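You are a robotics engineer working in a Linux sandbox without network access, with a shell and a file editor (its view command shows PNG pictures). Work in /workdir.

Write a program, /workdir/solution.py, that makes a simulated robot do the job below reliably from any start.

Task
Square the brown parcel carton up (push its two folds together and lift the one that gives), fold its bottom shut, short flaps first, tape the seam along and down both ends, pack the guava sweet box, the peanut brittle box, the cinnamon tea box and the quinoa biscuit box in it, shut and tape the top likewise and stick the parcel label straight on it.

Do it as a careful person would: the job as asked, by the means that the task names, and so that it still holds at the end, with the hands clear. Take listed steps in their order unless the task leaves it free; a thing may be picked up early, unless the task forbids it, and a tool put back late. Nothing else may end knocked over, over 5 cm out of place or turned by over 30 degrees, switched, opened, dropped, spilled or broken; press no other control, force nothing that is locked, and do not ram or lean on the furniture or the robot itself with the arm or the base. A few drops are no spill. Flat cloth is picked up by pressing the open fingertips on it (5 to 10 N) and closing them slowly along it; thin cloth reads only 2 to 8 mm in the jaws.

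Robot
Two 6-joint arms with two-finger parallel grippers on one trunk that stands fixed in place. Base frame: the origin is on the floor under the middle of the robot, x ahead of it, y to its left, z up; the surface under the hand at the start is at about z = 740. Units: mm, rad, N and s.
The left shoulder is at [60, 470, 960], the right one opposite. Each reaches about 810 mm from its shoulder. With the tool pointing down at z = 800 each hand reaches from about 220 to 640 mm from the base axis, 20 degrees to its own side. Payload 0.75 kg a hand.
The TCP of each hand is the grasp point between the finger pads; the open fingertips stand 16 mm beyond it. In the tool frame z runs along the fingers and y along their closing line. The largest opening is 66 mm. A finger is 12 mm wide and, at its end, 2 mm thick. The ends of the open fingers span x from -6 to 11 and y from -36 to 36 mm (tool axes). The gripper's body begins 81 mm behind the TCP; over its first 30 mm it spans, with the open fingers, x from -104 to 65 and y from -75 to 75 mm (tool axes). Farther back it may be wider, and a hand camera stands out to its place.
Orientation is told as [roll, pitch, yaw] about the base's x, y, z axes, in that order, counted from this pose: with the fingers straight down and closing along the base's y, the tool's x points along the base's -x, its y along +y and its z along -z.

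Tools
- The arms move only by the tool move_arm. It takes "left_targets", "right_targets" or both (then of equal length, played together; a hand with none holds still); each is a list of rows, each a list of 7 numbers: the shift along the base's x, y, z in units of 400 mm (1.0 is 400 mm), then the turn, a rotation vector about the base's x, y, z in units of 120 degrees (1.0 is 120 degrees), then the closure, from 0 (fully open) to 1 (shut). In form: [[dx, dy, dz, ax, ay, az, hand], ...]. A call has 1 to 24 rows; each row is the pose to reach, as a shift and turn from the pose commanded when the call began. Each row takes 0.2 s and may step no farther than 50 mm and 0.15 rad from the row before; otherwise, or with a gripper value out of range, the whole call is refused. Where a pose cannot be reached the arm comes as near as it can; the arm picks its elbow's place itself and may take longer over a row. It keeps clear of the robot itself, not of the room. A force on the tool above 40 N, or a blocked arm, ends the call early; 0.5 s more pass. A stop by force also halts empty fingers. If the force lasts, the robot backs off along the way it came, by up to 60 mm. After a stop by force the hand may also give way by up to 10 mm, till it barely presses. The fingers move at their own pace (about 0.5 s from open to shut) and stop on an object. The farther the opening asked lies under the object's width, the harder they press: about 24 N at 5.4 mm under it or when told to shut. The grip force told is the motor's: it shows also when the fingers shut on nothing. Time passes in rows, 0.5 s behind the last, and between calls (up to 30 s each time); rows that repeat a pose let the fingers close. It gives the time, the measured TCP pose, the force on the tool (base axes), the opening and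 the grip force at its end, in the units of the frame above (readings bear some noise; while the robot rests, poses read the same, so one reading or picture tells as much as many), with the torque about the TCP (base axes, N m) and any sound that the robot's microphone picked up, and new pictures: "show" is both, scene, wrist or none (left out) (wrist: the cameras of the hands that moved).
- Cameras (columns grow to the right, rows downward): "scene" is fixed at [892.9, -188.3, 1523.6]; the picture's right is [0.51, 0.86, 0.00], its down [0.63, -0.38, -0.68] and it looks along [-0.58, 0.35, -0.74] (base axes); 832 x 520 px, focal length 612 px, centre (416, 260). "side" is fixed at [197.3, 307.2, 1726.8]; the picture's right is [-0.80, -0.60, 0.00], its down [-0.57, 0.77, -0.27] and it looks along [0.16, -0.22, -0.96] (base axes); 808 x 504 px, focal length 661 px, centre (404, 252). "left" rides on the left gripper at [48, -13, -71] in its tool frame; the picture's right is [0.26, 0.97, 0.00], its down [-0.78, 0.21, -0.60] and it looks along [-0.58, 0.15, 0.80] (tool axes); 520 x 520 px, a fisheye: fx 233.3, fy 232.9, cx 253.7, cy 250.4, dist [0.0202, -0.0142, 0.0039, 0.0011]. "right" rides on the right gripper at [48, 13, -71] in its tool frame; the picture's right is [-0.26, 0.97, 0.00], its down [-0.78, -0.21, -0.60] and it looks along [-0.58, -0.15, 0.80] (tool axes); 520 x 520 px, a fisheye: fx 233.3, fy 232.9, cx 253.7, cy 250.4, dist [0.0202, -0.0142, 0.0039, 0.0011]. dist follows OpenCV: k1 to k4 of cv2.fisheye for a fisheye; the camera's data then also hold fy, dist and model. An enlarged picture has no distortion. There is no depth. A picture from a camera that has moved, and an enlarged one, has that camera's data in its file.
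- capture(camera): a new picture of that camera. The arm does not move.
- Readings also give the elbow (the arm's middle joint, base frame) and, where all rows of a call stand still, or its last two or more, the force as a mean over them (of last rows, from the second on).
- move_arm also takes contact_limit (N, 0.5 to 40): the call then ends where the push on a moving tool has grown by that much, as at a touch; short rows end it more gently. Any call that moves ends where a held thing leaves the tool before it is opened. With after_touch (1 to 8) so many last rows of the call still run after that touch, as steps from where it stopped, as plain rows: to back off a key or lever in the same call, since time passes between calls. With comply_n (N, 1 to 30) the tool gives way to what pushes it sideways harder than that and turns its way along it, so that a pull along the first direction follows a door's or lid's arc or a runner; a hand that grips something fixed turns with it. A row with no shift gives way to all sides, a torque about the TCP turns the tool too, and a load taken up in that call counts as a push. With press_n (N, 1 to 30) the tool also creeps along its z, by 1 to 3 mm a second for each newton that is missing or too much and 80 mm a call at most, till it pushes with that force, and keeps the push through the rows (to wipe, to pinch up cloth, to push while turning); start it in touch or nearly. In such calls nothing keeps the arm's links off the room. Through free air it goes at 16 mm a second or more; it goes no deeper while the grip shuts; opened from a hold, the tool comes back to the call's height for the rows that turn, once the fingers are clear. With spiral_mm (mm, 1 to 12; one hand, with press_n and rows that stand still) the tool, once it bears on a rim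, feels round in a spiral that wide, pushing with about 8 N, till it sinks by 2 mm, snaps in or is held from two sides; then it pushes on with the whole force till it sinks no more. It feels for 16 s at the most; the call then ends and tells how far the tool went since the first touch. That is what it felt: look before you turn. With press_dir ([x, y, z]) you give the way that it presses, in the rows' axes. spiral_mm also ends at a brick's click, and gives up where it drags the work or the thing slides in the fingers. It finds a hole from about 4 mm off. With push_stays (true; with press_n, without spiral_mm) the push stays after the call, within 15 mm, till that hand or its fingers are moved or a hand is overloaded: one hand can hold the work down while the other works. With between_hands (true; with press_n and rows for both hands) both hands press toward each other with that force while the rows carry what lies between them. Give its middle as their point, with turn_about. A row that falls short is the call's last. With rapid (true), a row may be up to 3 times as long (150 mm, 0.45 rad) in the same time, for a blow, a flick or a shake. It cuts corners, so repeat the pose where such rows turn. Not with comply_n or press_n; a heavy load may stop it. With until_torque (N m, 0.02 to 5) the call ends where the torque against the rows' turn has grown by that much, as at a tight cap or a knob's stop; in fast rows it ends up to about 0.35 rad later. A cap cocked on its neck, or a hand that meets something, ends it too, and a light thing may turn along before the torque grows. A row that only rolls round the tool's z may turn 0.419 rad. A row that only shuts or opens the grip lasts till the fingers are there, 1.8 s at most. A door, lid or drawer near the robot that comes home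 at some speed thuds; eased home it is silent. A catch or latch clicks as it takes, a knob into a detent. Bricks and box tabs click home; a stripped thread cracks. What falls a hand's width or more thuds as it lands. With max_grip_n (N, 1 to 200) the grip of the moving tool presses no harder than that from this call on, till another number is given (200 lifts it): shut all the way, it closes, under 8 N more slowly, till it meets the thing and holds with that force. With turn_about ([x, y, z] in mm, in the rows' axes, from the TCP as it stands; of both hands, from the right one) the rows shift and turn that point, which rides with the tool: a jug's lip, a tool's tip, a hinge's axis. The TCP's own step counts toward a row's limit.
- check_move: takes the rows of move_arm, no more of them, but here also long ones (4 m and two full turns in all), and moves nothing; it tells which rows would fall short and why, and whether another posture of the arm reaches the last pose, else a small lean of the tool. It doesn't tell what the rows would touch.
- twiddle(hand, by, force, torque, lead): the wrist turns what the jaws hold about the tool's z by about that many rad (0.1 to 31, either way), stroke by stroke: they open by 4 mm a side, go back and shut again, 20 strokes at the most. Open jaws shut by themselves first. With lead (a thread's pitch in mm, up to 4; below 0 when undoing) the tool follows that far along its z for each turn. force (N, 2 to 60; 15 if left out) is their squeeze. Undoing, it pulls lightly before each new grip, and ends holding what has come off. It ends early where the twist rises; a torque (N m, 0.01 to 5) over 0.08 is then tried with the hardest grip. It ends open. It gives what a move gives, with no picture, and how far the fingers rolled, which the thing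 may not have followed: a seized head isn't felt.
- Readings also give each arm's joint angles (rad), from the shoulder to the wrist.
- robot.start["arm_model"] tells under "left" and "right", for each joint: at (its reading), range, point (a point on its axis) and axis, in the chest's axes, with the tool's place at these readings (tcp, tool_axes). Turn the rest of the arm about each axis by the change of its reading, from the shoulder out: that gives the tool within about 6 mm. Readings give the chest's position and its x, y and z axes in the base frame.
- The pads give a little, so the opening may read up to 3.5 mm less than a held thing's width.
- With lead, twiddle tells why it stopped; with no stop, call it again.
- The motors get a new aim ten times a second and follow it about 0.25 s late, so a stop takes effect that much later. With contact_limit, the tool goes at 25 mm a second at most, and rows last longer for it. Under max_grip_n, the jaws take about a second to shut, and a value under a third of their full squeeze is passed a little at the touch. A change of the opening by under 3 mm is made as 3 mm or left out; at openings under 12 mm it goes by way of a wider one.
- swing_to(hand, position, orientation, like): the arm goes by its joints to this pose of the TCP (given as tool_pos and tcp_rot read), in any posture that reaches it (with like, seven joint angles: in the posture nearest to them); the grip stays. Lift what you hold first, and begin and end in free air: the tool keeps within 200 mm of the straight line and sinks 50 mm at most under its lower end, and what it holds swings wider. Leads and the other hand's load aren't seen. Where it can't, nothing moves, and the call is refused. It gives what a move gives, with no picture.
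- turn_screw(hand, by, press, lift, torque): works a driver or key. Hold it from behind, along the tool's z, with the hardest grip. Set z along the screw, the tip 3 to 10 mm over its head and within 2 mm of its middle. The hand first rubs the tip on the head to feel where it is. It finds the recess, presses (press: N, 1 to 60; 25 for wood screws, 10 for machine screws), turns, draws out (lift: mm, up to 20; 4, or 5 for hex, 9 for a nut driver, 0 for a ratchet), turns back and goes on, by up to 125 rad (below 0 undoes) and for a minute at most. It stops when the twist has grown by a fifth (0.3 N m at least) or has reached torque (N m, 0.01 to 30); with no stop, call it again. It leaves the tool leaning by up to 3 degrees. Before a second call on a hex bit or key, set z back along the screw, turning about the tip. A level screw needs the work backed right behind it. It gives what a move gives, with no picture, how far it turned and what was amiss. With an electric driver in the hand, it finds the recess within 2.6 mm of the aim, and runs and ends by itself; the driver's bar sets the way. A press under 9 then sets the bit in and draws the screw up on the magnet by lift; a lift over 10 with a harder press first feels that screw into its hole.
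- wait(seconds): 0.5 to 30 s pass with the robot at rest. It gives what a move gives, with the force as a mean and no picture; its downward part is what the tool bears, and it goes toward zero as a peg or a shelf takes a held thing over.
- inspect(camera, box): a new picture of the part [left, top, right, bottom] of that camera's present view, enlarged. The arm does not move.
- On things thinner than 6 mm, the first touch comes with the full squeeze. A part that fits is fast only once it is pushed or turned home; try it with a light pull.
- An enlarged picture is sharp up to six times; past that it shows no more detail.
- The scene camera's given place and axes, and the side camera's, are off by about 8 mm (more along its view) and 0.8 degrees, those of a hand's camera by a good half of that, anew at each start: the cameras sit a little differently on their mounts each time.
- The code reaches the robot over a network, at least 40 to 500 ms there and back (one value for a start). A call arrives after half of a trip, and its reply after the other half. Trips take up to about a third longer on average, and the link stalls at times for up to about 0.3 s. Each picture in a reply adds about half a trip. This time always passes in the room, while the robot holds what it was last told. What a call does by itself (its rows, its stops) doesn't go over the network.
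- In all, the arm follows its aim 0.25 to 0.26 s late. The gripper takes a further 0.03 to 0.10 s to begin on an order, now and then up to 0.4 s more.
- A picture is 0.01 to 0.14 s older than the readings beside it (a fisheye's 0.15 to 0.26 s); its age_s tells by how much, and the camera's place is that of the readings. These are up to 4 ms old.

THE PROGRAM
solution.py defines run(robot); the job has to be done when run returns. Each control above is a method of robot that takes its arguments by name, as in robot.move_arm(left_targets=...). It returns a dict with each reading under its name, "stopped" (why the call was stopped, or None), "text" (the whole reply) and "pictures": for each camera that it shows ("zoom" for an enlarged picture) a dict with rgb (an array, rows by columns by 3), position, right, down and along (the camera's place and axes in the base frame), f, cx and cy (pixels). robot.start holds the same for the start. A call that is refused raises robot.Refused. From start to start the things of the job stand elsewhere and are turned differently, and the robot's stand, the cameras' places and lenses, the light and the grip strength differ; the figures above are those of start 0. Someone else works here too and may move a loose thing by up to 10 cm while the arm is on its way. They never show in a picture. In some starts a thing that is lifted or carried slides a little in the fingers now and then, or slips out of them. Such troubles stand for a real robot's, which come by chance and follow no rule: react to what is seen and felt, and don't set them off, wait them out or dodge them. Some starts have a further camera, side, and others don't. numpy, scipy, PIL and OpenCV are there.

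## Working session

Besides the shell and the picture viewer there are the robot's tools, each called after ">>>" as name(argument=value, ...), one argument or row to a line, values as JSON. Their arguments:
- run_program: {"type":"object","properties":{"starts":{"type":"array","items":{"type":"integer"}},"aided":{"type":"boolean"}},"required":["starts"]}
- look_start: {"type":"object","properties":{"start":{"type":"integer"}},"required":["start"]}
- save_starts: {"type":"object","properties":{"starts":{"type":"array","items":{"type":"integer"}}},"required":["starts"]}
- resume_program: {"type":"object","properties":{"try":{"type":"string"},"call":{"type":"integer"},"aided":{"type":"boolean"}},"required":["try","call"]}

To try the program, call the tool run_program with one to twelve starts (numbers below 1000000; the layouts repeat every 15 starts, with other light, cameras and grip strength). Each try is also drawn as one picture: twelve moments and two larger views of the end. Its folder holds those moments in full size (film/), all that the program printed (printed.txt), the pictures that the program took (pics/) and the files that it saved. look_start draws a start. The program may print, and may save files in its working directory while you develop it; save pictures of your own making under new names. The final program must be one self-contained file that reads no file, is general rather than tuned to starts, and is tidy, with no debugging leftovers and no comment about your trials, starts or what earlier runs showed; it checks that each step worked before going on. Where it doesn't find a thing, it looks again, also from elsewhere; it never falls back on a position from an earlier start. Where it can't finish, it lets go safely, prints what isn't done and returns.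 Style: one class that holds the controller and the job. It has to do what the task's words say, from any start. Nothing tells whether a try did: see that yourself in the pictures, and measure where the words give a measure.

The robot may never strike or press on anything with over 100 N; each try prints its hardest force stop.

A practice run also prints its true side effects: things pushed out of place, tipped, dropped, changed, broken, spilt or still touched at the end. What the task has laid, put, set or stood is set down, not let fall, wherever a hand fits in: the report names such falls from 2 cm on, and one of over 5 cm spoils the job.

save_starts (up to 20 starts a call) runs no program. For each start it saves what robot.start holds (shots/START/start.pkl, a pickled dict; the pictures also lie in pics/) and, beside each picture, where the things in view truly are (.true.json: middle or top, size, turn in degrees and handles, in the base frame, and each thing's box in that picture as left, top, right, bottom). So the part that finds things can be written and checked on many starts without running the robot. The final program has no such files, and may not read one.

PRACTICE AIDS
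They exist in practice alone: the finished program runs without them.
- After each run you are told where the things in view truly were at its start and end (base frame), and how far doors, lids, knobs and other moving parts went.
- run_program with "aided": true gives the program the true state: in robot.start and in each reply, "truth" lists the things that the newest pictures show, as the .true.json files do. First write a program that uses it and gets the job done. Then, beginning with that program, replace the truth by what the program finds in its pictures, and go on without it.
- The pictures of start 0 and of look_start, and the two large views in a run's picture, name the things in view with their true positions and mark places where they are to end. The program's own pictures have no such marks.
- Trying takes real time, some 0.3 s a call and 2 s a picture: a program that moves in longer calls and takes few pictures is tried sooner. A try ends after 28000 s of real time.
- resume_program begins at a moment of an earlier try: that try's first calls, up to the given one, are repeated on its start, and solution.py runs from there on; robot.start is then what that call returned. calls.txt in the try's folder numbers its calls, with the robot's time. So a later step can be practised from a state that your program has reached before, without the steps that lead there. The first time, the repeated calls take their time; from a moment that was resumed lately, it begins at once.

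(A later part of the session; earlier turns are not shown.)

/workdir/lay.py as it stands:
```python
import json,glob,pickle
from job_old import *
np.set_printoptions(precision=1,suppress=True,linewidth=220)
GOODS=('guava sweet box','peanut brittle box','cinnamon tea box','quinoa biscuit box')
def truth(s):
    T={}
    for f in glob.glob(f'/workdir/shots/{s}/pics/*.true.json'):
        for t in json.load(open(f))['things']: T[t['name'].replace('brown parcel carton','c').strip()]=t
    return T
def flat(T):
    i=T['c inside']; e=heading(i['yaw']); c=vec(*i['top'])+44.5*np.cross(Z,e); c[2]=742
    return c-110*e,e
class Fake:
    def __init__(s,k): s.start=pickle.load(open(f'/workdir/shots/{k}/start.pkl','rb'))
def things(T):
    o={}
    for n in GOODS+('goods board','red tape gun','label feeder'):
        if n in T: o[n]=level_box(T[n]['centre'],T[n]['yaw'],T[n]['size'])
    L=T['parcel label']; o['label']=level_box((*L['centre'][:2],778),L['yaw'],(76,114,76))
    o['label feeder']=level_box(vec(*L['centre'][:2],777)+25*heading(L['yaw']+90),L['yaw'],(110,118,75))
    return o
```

```bash
cd /workdir; cat dv.py; cat dry.py dryall.sh jl.py
```

```text
"""dev wrapper: logging, checkpoints, truth"""
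import sys,time,pickle,os,glob,copy,traceback
sys.path.insert(0,'/workdir')
from job import *
np.set_printoptions(precision=1,suppress=True,linewidth=220)
DRY=bool(os.environ.get('DRY'))
NOCK=('robot','t0','T','strict')
def true_place(T,name):
    if name=='gun':
        g=T.get('red tape gun'); return g and vec(*(g['centre']+turn(Z,g['yaw'])@vec(-86.5,-17,0))[:2],g['yaw'])
    if name=='label':
        g=T.get('parcel label'); return g and vec(*g['centre'][:2],g['yaw']+90)
    if name in GOODS:
        g=T.get(name); return g and vec(*g['centre'][:2],g['yaw'])
    th=next((T[k]['now'] if 'back' not in k else 180-T[k]['now'] for k in('c left wall','c right wall','c back wall') if k in T),90); t=np.radians(th)
    s=vec(-np.cos(t),np.sin(t),0); o=vec(np.sin(t),np.cos(t),0)
    mid={'front':-75*s-2*Y,'back':75*s+2*Y,'left':110*X+2*o,'right':-110*X-2*o}; m=[];w=[]
    for k,p in mid.items():
        n='c' if k=='front' else f'c {k} wall'
        if n in T: m.append(p); w.append(T[n]['centre'])
        for e,sg in(('top',1),('bottom',-1)):
            n=f'c {k} {e} flap'
            if n in T: m.append(p+sg*Z*(50.5 if k in('front','back') else 47)); w.append(T[n]['pivot'])
    if len(m)<3: return None
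    m=np.array(m); w=np.array(w,float); R=Rotation.align_vectors(w-w.mean(0),m-m.mean(0))[0].as_matrix()
    return vec(*(w.mean(0)-R@m.mean(0))[:2],bearing(R[:,0])-90)
def angles(T):
    g=lambda k:('%.0f'%T[k]['now'] if k in T else '?')
    return f"wall {g('c left wall')}/{g('c right wall')} "+' '.join(e[0]+':'+','.join(g(f'c {w} {e} flap') for w in('left','right','front','back')) for e in('bottom','top'))
class D(ParcelPacker):
    strict=True; probe=True
    def __init__(s,robot,ck=None):
        s.t0=time.time(); s.T={}; s.ncall=0; s.stage=0; super().__init__(robot)
        if ck:
            f=ck if ck.endswith(('.ck','.pkl')) else None
            for g in ([] if f else glob.glob(f'/workdir/runs/*/{ck}*.ck')):
                r=pickle.load(open(g,'rb'))['reading']
                if np.abs(vec(*r['left_tool_pos'],*r['right_tool_pos'])-vec(*robot.start['left_tool_pos'],*robot.start['right_tool_pos'])).max()<.6 and abs(r['clock']-robot.start['clock'])<1.5: f=g
            print('resume',f); st=pickle.load(open(f,'rb')); s.__dict__.update(st[2] if f.endswith('pkl') else st); s.reading=robot.start
    def say(s,*a): print(f'{s.ncall:4d}',*a)
    def call(s,name,**a):
        r=super().call(name,**a); s.ncall+=1
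        if name!='capture': s.T={}
        for t in r.get('truth') or []: s.T[t['name'].replace('brown parcel carton','c').strip()]=t
        if r.get('stopped'): s.say('!!',r['stopped'])
        heard=[l for l in r.get('text','').split('\n') if 'heard' in l]
        if name=='move_arm':
            with open('moves.txt','a') as f:
                fr=sys._getframe(1)
                while fr.f_code.co_name in('play','play_all','move','call'): fr=fr.f_back
                print(s.ncall,fr.f_code.co_name,fr.f_lineno,*heard,end=' ',file=f)
            s.pending=[h for h in HANDS if h+'_targets' in a]
        return r
    def play(s,rows,options):
        try:
            n=super().play(rows,options)
            if s.probe and 'left' in rows and s.has('left','gun') and np.linalg.norm(s.push['left'][:2])>5 and s.push['left'][1]<0: s.pending2=1
            return n
        finally:
            with open('jl.pkl','ab') as f:
                for h in rows: pickle.dump((s.ncall,h,s.aim[h],s.slack[h],s.push[h],s.trim[h],s.joints(h),len(s.load[h]),sys._getframe(3).f_code.co_name,np.array([r[0] for r in rows[h]])),f)
            with open('moves.txt','a') as f:
                M=turn(Z,-s.places['carton'][2]) if 'carton' in s.places else np.eye(3); o=placed(s.places.get('carton',(0,0,0)),s.rim*Z)
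                for h in rows:
                    p,R=s.pose(h); print('|',h[0],M@(p+R@TIP-o),'lag',M@s.lag(h),'F',M@vec(*s.reading[h+'_wrist_force']),'w',s.width(h),end=' ',file=f)
                print(file=f)
            if s.__dict__.pop('pending2',0): s.peek('wall'); s.say('   ',*(vec(*s.T[k].get('pivot',s.T[k]['centre'])) for k in s.T if 'flap' in k and ('front' in k or 'back' in k)),s.gun_error())
    def look(s,hand):
        v=super().look(hand); v['n']=s.ncall
        ok,png=cv2.imencode('.png',v['rgb'][...,::-1])
        pickle.dump(({k:x for k,x in v.items() if k!='rgb'},png,s.state(),dict(s.T)),open(f'view{s.ncall:04d}.pkl','wb')); return v
    def peek(s,tag,save=False):
        r=s.call('capture',camera='scene'); t=true_place(s.T,'carton'); o=''
        if t is not None:
            M=turn(Z,-t[2])
            for h in HANDS: p,R=s.pose(h); o+=f' {h[0]} {M@(p+R@TIP-placed(t,s.rim*Z))}'
        s.say(tag,t,angles(s.T),o)
        if save: cv2.imwrite(f'{tag}.png',r['pictures']['scene']['rgb'][...,::-1])
    def state(s): return {k:v for k,v in s.__dict__.items() if k not in NOCK}|{'reading':{k:v for k,v in s.reading.items() if k not in('pictures','truth')}}
    def find(s,name,views,shapes,radius=130.0):
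        pickle.dump((name,[v['n'] for v in views],shapes,radius,s.state(),dict(s.T),sys._getframe(1).f_code.co_name),open(f'find{s.ncall:04d}{name[:2]}.pkl','wb'))
        old=s.places[name]; i=super().find(name,views,shapes,radius); t=true_place(s.T,name); e=''
        if t is not None: e=s.places[name]-t; e[2]=wrap(e[2],180)
        s.say(' ',sys._getframe(1).f_code.co_name[:4],name[:6],i,s.places[name],'moved',s.places[name]-old,'err',e,'q%.0f s%.0f'%(100*s.quality,100*s.share),angles(s.T) if name=='carton' and s.T else '')
        return i
    def slide(s,g): s.say('  slide',s.places['carton'],g); super().slide(g)
    def push_folds(s,a,k): s.say('  folds',s.places['carton'],a,k,'rooms %.0f %.0f'%sys._getframe(1).f_locals['rooms']); super().push_folds(a,k)
    def see_gun(s):
        try: super().see_gun()
        finally: s.say('  hold',s.hold,'%.0f'%s.quality,s.gun_error())
    def tape_shows(s,view,end):
        r=super().tape_shows(view,end); s.say('  tape',r.all(),*np.round(100*s.bands).astype(int)); return r
    def gun_error(s):
        g=s.T.get('red tape gun')
        if not g: return '?'
        p,R=s.pose('left'); o,a=gun_in_hand(s.hold); c,h=((R@a).T@(vec(*t)-p-R@o)-m for t,m in((g['centre'],vec(86.5,17,29)),(g['handles'][0],vec(0,0,29))))
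        return f'handle {h} centre {c}'
    def mishap(s):
        s.say('TROUBLE',sys.exc_info()[1],[(f.name,f.lineno) for f in traceback.extract_tb(sys.exc_info()[2])][1:4])
        if s.strict and not any(k in str(sys.exc_info()[1]) for k in('moved','not give')): raise StopIteration
    def go(s,last=99):
        steps=s.steps(); what='end'
        try:
            while s.stage<min(len(steps),last):
                what,step,tries=steps[s.stage]; s.say(f'== {s.stage} {what} t={s.reading["clock"]:.0f}/{time.time()-s.t0:.0f}')
                if not DRY: pickle.dump(s.state(),open(f's{s.stage:02d}_{s.ncall}.ck','wb'))
                s.until(step,tries); s.stage+=1
            if not DRY: pickle.dump(s.state(),open(f's{s.stage:02d}_{s.ncall}.ck','wb'))
        except (Trouble,StopIteration) as e: s.say('FAILED',what,e)
        if not s.strict or s.stage==len(steps): s.finish()
        s.say('END stage',s.stage,f't={s.reading["clock"]:.0f}')
def quiet(robot,ck=None,last=99,strict=True,cls=None):
    """runs with the log in log.txt and only its gist printed"""
    import contextlib
    with open('log.txt','w',buffering=1) as f, contextlib.redirect_stdout(f):
        try: d=(cls or D)(robot,ck); d.strict=strict; d.go(last)
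        except Exception: traceback.print_exc(file=f)
    L=open('log.txt').read().split('\n'); print('\n'.join(l[:200] for l in L if any(k in l for k in('TROUBLE','FAILED','END','Error','!!'))))
import os,sys,io,contextlib
os.environ['DRY']='1'
from dv import *
import lay
from multiprocessing import Pool
class Dry(D):
    def joints(s,h): return s.aim[h] if hasattr(s,'aim') and h in s.aim else s.read_joints(h)
    def sync(s,h): pass
    def look(s,h): return dict(hand=h)
    def tour(s): s.move(*(Step(vec(330,-300*side_of(h),1040),DOWN,joints=True) for h in HANDS)); return []
    def find(s,name,views,shapes,radius=130.):
        if s.stage==0: p=true_place(s.T0,name); p[2]=wrap(p[2],180); s.note(name,p,shapes[0]); return 0
        if name=='carton' and JIT: s.note(name,s.places[name]+s.rng.uniform(-1,1,3)*JIT*vec(1,1,.4),s.shapes[name])
        return next((i for i,x in enumerate(shapes) if x.shape==s.shapes[name].shape and np.allclose(x,s.shapes[name])),len(shapes)-1)
    def confirm(s,*a): pass
    def see_gun(s): pass
    def tape_shows(s,v,e): return np.ones(len(e),bool)
    def width(s,h): return 66*(1-s.grip[h])
    def grasp(s,h,name,*a,**k): s.move(**{h:Step(grip=1-(a[0]+a[1])/132)}); s.holding[h]=Held(name,40,-5,-s.aimed(h)[1][2],a[2] if len(a)>2 else None)
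    def play(s,rows,options):
        s.ncall+=1; worst=(999,'',''); lim=(999,)
        for i in range(len(next(iter(rows.values())))):
            for h,path in rows.items(): s.aim[h],s.grip[h],s.push[h]=path[i]
            for h in rows:
                worst=min(worst,(*min((g,n) for n,g in s.clearances(h,s.aim[h],skip=('carton',),fingers=False).items()),h)); q=s.aim[h]
                lim=min(lim,(150*np.minimum(q-JOINT_RANGE[:,0],JOINT_RANGE[:,1]-q).min(),'lim',h),(605.9-np.linalg.norm(s.arm_chain(h,q)[0][3]-s.shoulder(h)),'reach',h))
        fr=sys._getframe(1)
        while fr.f_code.co_name in('play','play_all','move','call'): fr=fr.f_back
        for w in (worst,lim):
            if w[0]<8 and not (w[1] in('table','board') and len(s.load[w[2]])) and w[1]!='tilt' and not (w[1]=='label' and fr.f_code.co_name=='stick_label') and not (w[1]=='gun' and fr.f_code.co_name in('take_gun','grasp','release','put_back')): s.say('   near %.0f'%w[0],*w[1:],fr.f_code.co_name,fr.f_lineno)
        s.reading=dict(s.reading,clock=s.reading['clock']+.2*(i+1)+1.0,left_wrist_torque=[0,0,0])
        if 'tape_right'==fr.f_code.co_name and np.linalg.norm(s.push['left'][:2])>5: s.reading['left_wrist_torque']=list(-.5*s.pose('left')[1][:,2])
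        return i+1
JIT=float(os.environ.get('JIT',0))
def one(k):
    f=(glob.glob(f'/workdir/runs/054_start{k}/views.pkl')+glob.glob(f'/workdir/runs/011_start{k}/views.pkl'))[0]
    o=io.StringIO()
    with contextlib.redirect_stdout(o):
        R=lay.Fake(k); R.Refused=KeyError; d=Dry(R); d.T0=pickle.load(open(f,'rb'))[4]; d.rng=np.random.default_rng(k); d.go(int(os.environ.get('LAST',99)))
    return o.getvalue()
if __name__=='__main__':
    ks=[int(a) for a in sys.argv[1:]] or range(15)
    for k,o in zip(ks,Pool(2).map(one,ks)):
        print('--- start',k); print(o if len(ks)==1 else '\n'.join(l for l in o.split('\n') if '==' not in l and l))
cd /workdir; python3 build.py && OMP_NUM_THREADS=1 python3 dry.py "$@" > /tmp/dry.txt; awk '/^---/{s=$3} /TROUBLE/{print s,$0} /END/{e=e" "s":"$4} END{print e}' /tmp/dry.txt | cut -c1-220
awk '/^---/{s=$3} /near/{k=$4" "$5" "$6" "$7" "$8; if(last[k]!=s){n[k]=n[k]" "s}; last[k]=s; if(!(k in m)||$3<m[k])m[k]=$3} END{for(k in n)print k,"min",m[k],"in",n[k]}' /tmp/dry.txt | sort
import pickle,sys
sys.path.insert(0,'/workdir')
from dv import *
import lay
def jl(run):
    f=open(f'runs/{run}/jl.pkl','rb')
    while 1:
        try: yield pickle.load(f)
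        except EOFError: return
def load(run,n):
    v,png,st,T=pickle.load(open(f'runs/{run}/view{n:04d}.pkl','rb'))
    d=D.__new__(D); d.__dict__.update(st); d.T=T; v['rgb']=cv2.imdecode(png,1)[...,::-1].copy()
    return d,v
```

```bash
cd /workdir; ls runs | tail -20; for k in 15 17 21 24; do echo "--- $k"; cut -c1-170 runs/075_start$k/log.txt | grep -v "^ *[0-9]* *surv" | tail -45; done
```

```text
074_start10
074_start13
074_start3
074_start4
075_start15
075_start16
075_start17
075_start20
075_start21
075_start22
075_start23
075_start24
075_start25
075_start26
075_start27
075_start29
076_start17
076_start20
076_start21
076_start24
--- 15
 274   loca gun 0 [373.5 580.5  -1.4] moved [7.  2.8 0.2] err [0.5 0.5 0.6] q92 s91 
 277   conf gun 0 [372.2 579.5  -2. ] moved [-1.2 -1.  -0.6] err [-0.7 -0.5  0. ] q93 s96 
 283   hold [ 1.5  2.4 58.2 -1. ] 5682 handle [-3.5 -0.4 -0.5] centre [3.5 1.  0.6]
 289   hold [ 1.   2.4 58.2 -1.4] 5615 handle [-3.7 -0.8 -0.9] centre [2.5 1.6 0.3]
 291 wall [415.1 260.2 -11.2] wall ?/89 b:90,90,90,90 t:?,0,0,?  l [  8.7 300.    1.6] r [ -3.2 -55.5   6.8]
 291     [340. 277. 917.] [490. 244. 917.] [340. 277. 816.] handle [-3.8  0.2 -0.9] centre [2.5 0.7 1. ]
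 293 wall [415.  260.2 -11.3] wall ?/89 b:90,90,90,90 t:?,0,0,?  l [  7.3 298.1  44.6] r [ -3.3 -55.3   6.8]
 293     [340. 277. 917.] [490. 244. 917.] [340. 277. 816.] handle [-4.7  0.8 -0.8] centre [ 3.  -0.   1.1]
 303   hold [ 4.   1.4 58.2 -1.9] 5790 handle [-3.  -0.5 -1.2] centre [3.7 1.2 0.7]
 326   loca carton 0 [414.2 268.   -7.8] moved [-5.8  7.   3.8] err [ 5.   1.8 -0.3] q72 s98 wall 89/89 b:90,90,90,90 t:?,0,0,?
 328   tape False 42 37 33 28 21 17 11 3 3 3 8 13 17 20 22 22 22 20 19 15 7
 328   tape True 80 78 77 78
 330   tape True 89 90 92 95 95 96 97 97 95 95 98 95 95 94 98 94 96 96 95 91 89
 330   tape True 77 80 83 74
 330 == 8 lay it on its side t=891/1072
 334   loca carton 0 [414.  267.5  -7.6] moved [-0.2 -0.5  0.1] err [ 4.7  1.3 -0.2] q72 s98 wall 89/89 b:90,90,90,90 t:?,0,0,?
 351   loca carton 1 [415.  267.5  -7. ] moved [1.  0.  0.6] err [2.1 2.2 1.3] q68 s98 wall 89/89 b:90,90,90,90 t:0,0,0,1
 351 == 9 stand it upright t=947/1121
 355   loca carton 0 [414.8 267.   -7.1] moved [-0.2 -0.5 -0.1] err [1.8 1.7 1.2] q68 s98 wall 89/89 b:90,?,90,90 t:0,0,0,1
 360   conf carton 0 [416.5 262.5 -11.5] moved [ 1.8 -4.5 -4.4] err [ 3.6 -2.8 -3.2] q70 s96 wall 89/89 b:90,90,90,90 t:0,0,0,1
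 372   loca carton 1 [432.2 326.8 -12. ] moved [ 2.2 -1.2  0. ] err [3.8 1.  0.7] q70 s98 wall 89/89 b:?,90,?,90 t:0,0,0,1
 372 == 10 pack the guava sweet box t=997/1161
 375   loca guava  0 [348.5 -57.2  86.2] moved [-0.5  0.5 -1.2] err [ 0.5  1.8 -1.8] q85 s78 
 379   carr guava  0 [370.  -80.   86.5] moved [ 21.5 -22.8   0.2] err [ 1.   1.  -0.5] q88 s96 
 379 TROUBLE the guava sweet box has moved [('<lambda>', 1645), ('pack', 1460), ('carry', 1430)]
 383   loca guava  0 [369.2 -80.8  86.4] moved [-0.8 -0.8 -0.1] err [ 0.2  0.2 -0.6] q87 s52 
 386   carr guava  0 [370.2 -54.8  86.9] moved [ 1.  26.   0.5] err [ 1.2 26.2 -0.1] q60 s81 
 386 TROUBLE the guava sweet box has moved [('<lambda>', 1645), ('pack', 1457), ('hand_over', 1481)]
 389   loca guava  0 [369.5 -80.8  86.6] moved [ -0.8 -26.   -0.2] err [ 0.5  0.2 -0.4] q87 s76 
 392   carr guava  0 [370.8 -55.   86.8] moved [ 1.2 25.8  0.1] err [ 1.8 26.  -0.2] q57 s82 
 392 TROUBLE the guava sweet box has moved [('<lambda>', 1645), ('pack', 1457), ('hand_over', 1481)]
 395   loca guava  0 [369.2 -80.   85.4] moved [ -1.5 -25.   -1.4] err [ 0.2  1.  -1.6] q87 s82 
 398   carr guava  0 [371.8 -55.8  85.1] moved [ 2.5 24.2 -0.2] err [ 2.8 25.2 -1.9] q59 s82 
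 398 TROUBLE the guava sweet box has moved [('<lambda>', 1645), ('pack', 1457), ('hand_over', 1481)]
 401   loca guava  0 [369.5 -80.8  85.8] moved [ -2.2 -25.    0.6] err [ 0.5  0.2 -1.2] q87 s83 
 404   carr guava  0 [370.5 -55.8  87.4] moved [ 1.  25.   1.6] err [ 1.5 25.2  0.4] q56 s82 
 404 TROUBLE the guava sweet box has moved [('<lambda>', 1645), ('pack', 1457), ('hand_over', 1481)]
 407   loca guava  0 [369.8 -80.8  85.8] moved [ -0.8 -25.   -1.6] err [ 0.8  0.2 -1.2] q87 s44 
 410   carr guava  0 [370.2 -56.2  87.9] moved [ 0.5 24.5  2.1] err [ 1.2 24.8  0.9] q54 s81 
 410 TROUBLE the guava sweet box has moved [('<lambda>', 1645), ('pack', 1457), ('hand_over', 1481)]
 413   loca guava  0 [369.8 -80.8  85.6] moved [ -0.5 -24.5  -2.2] err [ 0.8  0.2 -1.4] q88 s87 
 416   carr guava  0 [370.8 -55.5  85.9] moved [ 1.  25.2  0.2] err [ 1.8 25.5 -1.1] q61 s82 
 416 TROUBLE the guava sweet box has moved [('<lambda>', 1645), ('pack', 1457), ('hand_over', 1481)]
 416 FAILED pack the guava sweet box the guava sweet box has moved
 419 END stage 10 t=1099
--- 17
 390     [346. 278. 917.] [496. 248. 917.] [346. 278. 816.] handle [-3.1  0.  -4.1] centre [4.  1.3 0.9]
 392 wall [421.  262.7  -9.1] wall ?/88 b:90,90,90,90 t:?,-0,-0,?  l [ 12.3 297.8  45.9] r [ -7.9 -53.6   6.3]
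 392     [346. 278. 917.] [496. 248. 917.] [346. 278. 816.] handle [-3.1  0.7 -3.3] centre [4.1 0.2 0.9]
 402   hold [ 5.5 -3.  45.9 -2. ] 7495 handle [-2.8  0.1 -2.9] centre [ 3.9  1.4 -0.1]
 426   loca carton 0 [421.5 264.8  -9.8] moved [-0.8 -0.8 -0.5] err [ 0.8  1.7 -0.6] q72 s98 wall 88/88 b:90,90,90,90 t:?,-0,-0,?
 428   tape False 31 27 24 22 21 16 12 10 7 1 0 7 11 16 18 17 15 12 8 0 14
 428   tape True 82 81 73 72
 430   tape True 86 86 86 87 90 90 90 88 90 90 91 92 88 89 90 92 86 91 90 89 89
 430   tape True 91 89 87 87
 430 == 8 lay it on its side t=1064/1326
 434   loca carton 0 [421.5 264.8  -9.8] moved [0. 0. 0.] err [ 0.8  1.7 -0.6] q72 s98 wall 88/88 b:90,90,90,90 t:?,-0,-0,?
 451   loca carton 1 [420.8 264.5  -8.8] moved [-0.8 -0.2  1. ] err [-0.1  2.2  1. ] q66 s97 wall 88/88 b:90,90,90,90 t:0,-0,-0,?
 451 == 9 stand it upright t=1114/1369
 455   loca carton 0 [421.8 265.   -8.6] moved [1.  0.5 0.1] err [0.9 2.7 1.2] q65 s97 wall 88/88 b:90,90,90,90 t:0,-0,-0,?
 460   conf carton 0 [412.5 271.  -14.1] moved [-9.2  6.  -5.5] err [-8.3  8.6 -4.3] q67 s93 wall 88/88 b:?,90,90,? t:0,-0,-0,1
 472   loca carton 1 [430.  327.  -11.1] moved [ 0.  -1.   0.9] err [0.8 0.5 0.5] q61 s97 wall 88/88 b:?,90,?,90 t:0,-0,0,1
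 472 == 10 pack the guava sweet box t=1158/1406
 475   loca guava  0 [352.8 -45.2  89.4] moved [-0.5  1.   0.2] err [-0.2  1.8  0.4] q88 s65 
 479   carr guava  0 [352.2 -46.   89.5] moved [-0.5 -0.8  0.1] err [-0.8  1.   0.5] q91 s97 
 490 == 11 pack the peanut brittle box t=1207/1453
 495   loca peanut 0 [ 352.  -157.    89.8] moved [0.  0.5 0.2] err [0.  2.  0.8] q93 s79 
 499   carr peanut 0 [ 353.  -157.5   89.2] moved [ 1.  -0.5 -0.5] err [1.  1.5 0.2] q92 s89 
 512   loca carton 0 [432.8 327.8  -9.4] moved [2.8 0.8 1.8] err [-0.3  0.5  0.4] q63 s94 wall 88/88 b:?,90,?,90 t:0,-0,-1,-2
 516   loca peanut 0 [384.   90.   71.2] moved [-1.   0.   1.2] err [0.  1.  1.2] q87 s62 
 519   carr peanut 0 [383.8  89.   70.2] moved [-0.2 -1.  -1. ] err [-0.2  0.   0.2] q92 s90 
 529 == 12 pack the cinnamon tea box t=1307/1548
 532   loca cinnam 0 [439.8 -46.5  89.6] moved [0.2 0.2 0. ] err [0.8 1.5 0.6] q76 s83 
 535   carr cinnam None [439.8 -46.5  89.6] moved [0. 0. 0.] err [83.8 38.5 -0.4] q39 s68 
 536 !! stopped in row 7 (right hand): the force on the tool passed its limit at 53 N (the readings are from after the stop); the commanded pose is now the measured one
 536 TROUBLE a move was cut short (stopped in row 7 (right hand): the force on the tool passed its limit at 53 N (the readings are from after the stop); the commanded pos
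 537 !! stopped in row 3 (right hand): the force on the tool passed its limit at 47 N (the readings are from after the stop); the commanded pose is now the measured one
 537 TROUBLE a move was cut short (stopped in row 3 (right hand): the force on the tool passed its limit at 47 N (the readings are from after the stop); the commanded pos
 538 !! stopped in row 3 (right hand): the force on the tool passed its limit at 52 N (the readings are from after the stop); the commanded pose is now the measured one
 538 TROUBLE a move was cut short (stopped in row 3 (right hand): the force on the tool passed its limit at 52 N (the readings are from after the stop); the commanded pos
 539 !! stopped in row 3 (right hand): the force on the tool passed its limit at 53 N (the readings are from after the stop); the commanded pose is now the measured one
 539 TROUBLE a move was cut short (stopped in row 3 (right hand): the force on the tool passed its limit at 53 N (the readings are from after the stop); the commanded pos
 540 !! stopped in row 3 (right hand): the force on the tool passed its limit at 51 N (the readings are from after the stop); the commanded pose is now the measured one
 540 TROUBLE a move was cut short (stopped in row 3 (right hand): the force on the tool passed its limit at 51 N (the readings are from after the stop); the commanded pos
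 541 !! stopped in row 3 (right hand): the force on the tool passed its limit at 46 N (the readings are from after the stop); the commanded pose is now the measured one
 541 TROUBLE a move was cut short (stopped in row 3 (right hand): the force on the tool passed its limit at 46 N (the readings are from after the stop); the commanded pos
 542 !! stopped in row 3 (right hand): the force on the tool passed its limit at 48 N (the readings are from after the stop); the commanded pose is now the measured one
 542 TROUBLE a move was cut short (stopped in row 3 (right hand): the force on the tool passed its limit at 48 N (the readings are from after the stop); the commanded pos
 542 FAILED pack the cinnamon tea box a move was cut short (stopped in row 3 (right hand): the force on the tool passed its limit at 48 N (the readings are from after the
 543 !! stopped in row 3 (right hand): the force on the tool passed its limit at 49 N (the readings are from after the stop); the commanded pose is now the measured one
 547 END stage 12 t=1340
--- 21
   0 == 0 find the things t=0/0
  30 == 1 square the carton t=43/155
  34   loca carton 0 [407.2 259.   32. ] moved [-1.2  4.  -0.5] err [1.2 4.4 0.7] q81 s97 wall 2/? b:0,-0,0,0 t:0,?,0,0
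  34   slide [407.2 259.   32. ] [405. 220.   5.]
  34 TROUBLE the left hand has no room for its next move [('square', 987), ('slide', 86), ('slide', 1009)]
  38   loca carton 0 [408.2 259.   31.8] moved [ 1.   0.  -0.2] err [2.2 4.3 0.4] q81 s98 wall 2/? b:0,?,0,0 t:0,?,0,0
  38   slide [408.2 259.   31.8] [405. 220.   5.]
  38 TROUBLE the left hand has no room for its next move [('square', 987), ('slide', 86), ('slide', 1009)]
  42   loca carton 0 [408.8 258.2  31.8] moved [ 0.5 -0.8  0. ] err [2.7 3.6 0.4] q81 s98 wall 2/? b:0,?,0,0 t:0,?,0,0
  42   slide [408.8 258.2  31.8] [405. 220.   5.]
  42 TROUBLE the left hand has no room for its next move [('square', 987), ('slide', 86), ('slide', 1009)]
  46   loca carton 0 [408.5 257.5  32.2] moved [-0.2 -0.8  0.5] err [2.4 2.8 0.9] q80 s98 wall 2/? b:0,?,0,0 t:0,?,0,0
  46   slide [408.5 257.5  32.2] [405. 220.   5.]
  46 TROUBLE the left hand has no room for its next move [('square', 987), ('slide', 86), ('slide', 1009)]
  50   loca carton 0 [408.2 258.   32.1] moved [-0.2  0.5 -0.1] err [2.2 3.3 0.8] q80 s98 wall 2/? b:0,?,0,0 t:0,?,0,0
  50   slide [408.2 258.   32.1] [405. 220.   5.]
  50 TROUBLE the left hand has no room for its next move [('square', 987), ('slide', 86), ('slide', 1009)]
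  54   loca carton 0 [407.8 258.   32.1] moved [-0.5  0.   0. ] err [1.7 3.3 0.8] q80 s98 wall 2/? b:0,?,0,0 t:0,?,0,0
  54   slide [407.8 258.   32.1] [405. 220.   5.]
  54 TROUBLE the left hand has no room for its next move [('square', 987), ('slide', 86), ('slide', 1009)]
  58   loca carton 0 [408.8 258.5  32.1] moved [1.  0.5 0. ] err [2.7 3.8 0.8] q80 s98 wall 2/? b:0,?,0,0 t:0,?,0,0
  58   slide [408.8 258.5  32.1] [405. 220.   5.]
  58 TROUBLE the left hand has no room for its next move [('square', 987), ('slide', 86), ('slide', 1009)]
  58 FAILED square the carton the left hand has no room for its next move
  61 END stage 1 t=122
--- 24
  32 == 1 square the carton t=54/117
  36   loca carton 0 [471.8 185.8   3.9] moved [ 1.   4.  -0.5] err [ 0.8  1.5 -0.1] q77 s98 wall 2/2 b:0,-0,0,0 t:0,-0,?,0
  36   slide [471.8 185.8   3.9] [443. 190.  -5.]
  41   conf carton 0 [470.2 187.5   3.5] moved [-1.5  1.8 -0.4] err [-0.8  3.2 -0.5] q54 s93 wall 2/? b:0,-0,0,0 t:0,?,?,0
  49   loca carton 0 [448.2 188.5  -5.1] moved [ 5.2 -1.5 -0.1] err [ 0.7 -0.2  0.4] q74 s97 wall 2/2 b:0,-0,-0,0 t:0,-0,-0,0
  49   slide [448.2 188.5  -5.1] [443. 190.  -5.]
  53   conf carton 0 [448.  188.8  -7. ] moved [-0.2  0.2 -1.9] err [ 0.4  0.  -1.5] q57 s91 wall 2/2 b:0,-0,-0,0 t:0,-0,?,?
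  60   loca carton 0 [444.  189.5  -4.2] moved [ 1.  -0.5  0.8] err [0.  0.2 0.6] q73 s97 wall 2/2 b:0,-0,0,0 t:?,-0,?,0
  60   slide [444.  189.5  -4.2] [443. 190.  -5.]
  64   conf carton 0 [444.2 188.5  -6. ] moved [ 0.2 -1.  -1.8] err [ 0.3 -0.8 -1.2] q57 s93 wall 2/2 b:0,-0,0,0 t:0,-0,?,?
  71   loca carton 0 [444.5 190.   -4. ] moved [1.5 0.  1. ] err [0.2 0.3 0.7] q75 s90 wall 2/2 b:0,-0,0,0 t:0,-0,?,0
  71   slide [444.5 190.   -4. ] [443. 190.  -5.]
  75   conf carton 0 [444.5 189.   -6.2] moved [ 0.  -1.  -2.2] err [ 0.2 -0.7 -1.6] q57 s93 wall 2/2 b:0,-0,0,0 t:0,-0,?,?
  82   loca carton 0 [445.8 190.5  -4.9] moved [2.8 0.5 0.1] err [0.1 0.3 0.5] q73 s97 wall 2/2 b:0,-0,0,0 t:?,-0,?,0
  82   folds [445.8 190.5  -4.9] 2 (30, 0)
  86   conf carton 0 [408.5 191.   -4.2] moved [-37.2   0.5   0.6] err [-37.2   0.8   1.1] q59 s86 wall 2/2 b:0,-0,0,? t:0,-0,?,?
  95 TROUBLE the folds do not give [('square', 985), ('push_folds', 87), ('push_folds', 1056)]
 108   loca carton 0 [443.8 134.8  -3.5] moved [ -2.  -55.8   1.4] err [ 0.9 -3.6  0.7] q81 s99 wall 2/2 b:-0,0,1,-0 t:0,?,0,-1
 108   slide [443.8 134.8  -3.5] [390. 220.   5.]
 112   conf carton 0 [444.8 136.8  -3.5] moved [1. 2. 0.] err [ 1.9 -1.6  0.7] q61 s86 wall 2/2 b:-0,0,1,-0 t:0,?,0,-1
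 120   loca carton 0 [390.5 216.    3.9] moved [ 0.5 -4.  -1.1] err [-1.2 -1.1  0.5] q80 s97 wall 2/2 b:-1,0,-0,-0 t:0,1,?,-1
 120   slide [390.5 216.    3.9] [443. 190.  -5.]
 124   conf carton 0 [387.8 219.2   3.9] moved [-2.8  3.2  0. ] err [-4.   2.2  0.5] q65 s94 wall 2/2 b:-1,0,-0,-0 t:0,?,0,-1
 132   loca carton 0 [442.8 188.   -5. ] moved [-0.2 -2.   0. ] err [ 0.5 -2.3  0.7] q73 s97 wall 2/2 b:-1,0,-0,-0 t:0,1,0,-1
 132   folds [442.8 188.   -5. ] 2 (30, 0)
 136   conf carton 0 [439.8 190.   -4.2] moved [-3.   2.   0.8] err [-2.6 -0.3  1.4] q70 s87 wall 2/2 b:-1,0,-0,? t:0,1,?,?
 147 TROUBLE the folds do not give [('square', 985), ('push_folds', 87), ('push_folds', 1056)]
 162   loca carton 0 [443.5 147.5  -4.8] moved [  0.8 -40.5   0.2] err [ 0.2 -3.5 -0.3] q75 s98 wall 2/2 b:-1,0,0,-0 t:0,?,0,-1
 162   slide [443.5 147.5  -4.8] [390. 220.   5.]
 166   conf carton 0 [443.8 147.5  -4.5] moved [0.2 0.  0.2] err [ 0.5 -3.5 -0. ] q66 s94 wall 2/? b:-1,0,0,-0 t:0,?,0,-1
 174   loca carton 0 [413.  188.2   4.5] moved [ 23.  -31.8  -0.5] err [ 0.5 -0.9  0.8] q76 s97 wall 2/? b:-1,-0,-0,0 t:0,?,0,-1
 174   slide [413.  188.2   4.5] [443. 190.  -5.]
 178   conf carton 0 [405.  190.2   2.8] moved [-8.   2.  -1.8] err [-7.5  1.1 -0.9] q61 s95 wall 2/2 b:-1,-0,-0,0 t:0,?,0,-1
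 185   loca carton 0 [440.8 190.8  -3.5] moved [-2.2  0.8  1.5] err [0.5 0.4 0.7] q76 s97 wall 2/2 b:-1,-0,0,0 t:?,1,?,-1
 185   slide [440.8 190.8  -3.5] [443. 190.  -5.]
 189   conf carton 0 [439.  190.   -5.8] moved [-1.8 -0.8 -2.2] err [-1.3 -0.4 -1.6] q58 s89 wall 2/2 b:-1,-0,0,0 t:0,1,?,?
 196   loca carton 0 [446.  189.   -5.5] moved [ 3.  -1.  -0.5] err [ 1.  -0.7  0.1] q75 s87 wall 2/2 b:-1,-0,0,0 t:?,1,?,-1
 196   folds [446.  189.   -5.5] 2 (30, 0)
 200   conf carton 0 [440.2 188.   -4.5] moved [-5.8 -1.   1. ] err [-4.8 -1.7  1. ] q74 s97 wall 2/2 b:-1,-0,0,? t:0,1,?,?
 208 TROUBLE the folds do not give [('square', 985), ('push_folds', 87), ('push_folds', 1056)]
 220   loca carton 0 [446.8 149.5  -4.5] moved [  0.8 -39.5   1. ] err [ 1.2 -3.   0.2] q77 s95 wall 2/2 b:-1,0,0,0 t:0,?,0,-1
 220   slide [446.8 149.5  -4.5] [390. 220.   5.]
 224   conf carton 0 [443.8 151.5  -6. ] moved [-3.   2.  -1.5] err [-1.8 -1.  -1.3] q58 s93 wall 2/2 b:-1,0,0,0 t:0,?,0,-1
 228 FAILED square the carton the folds do not give
 236 END stage 1 t=607
```

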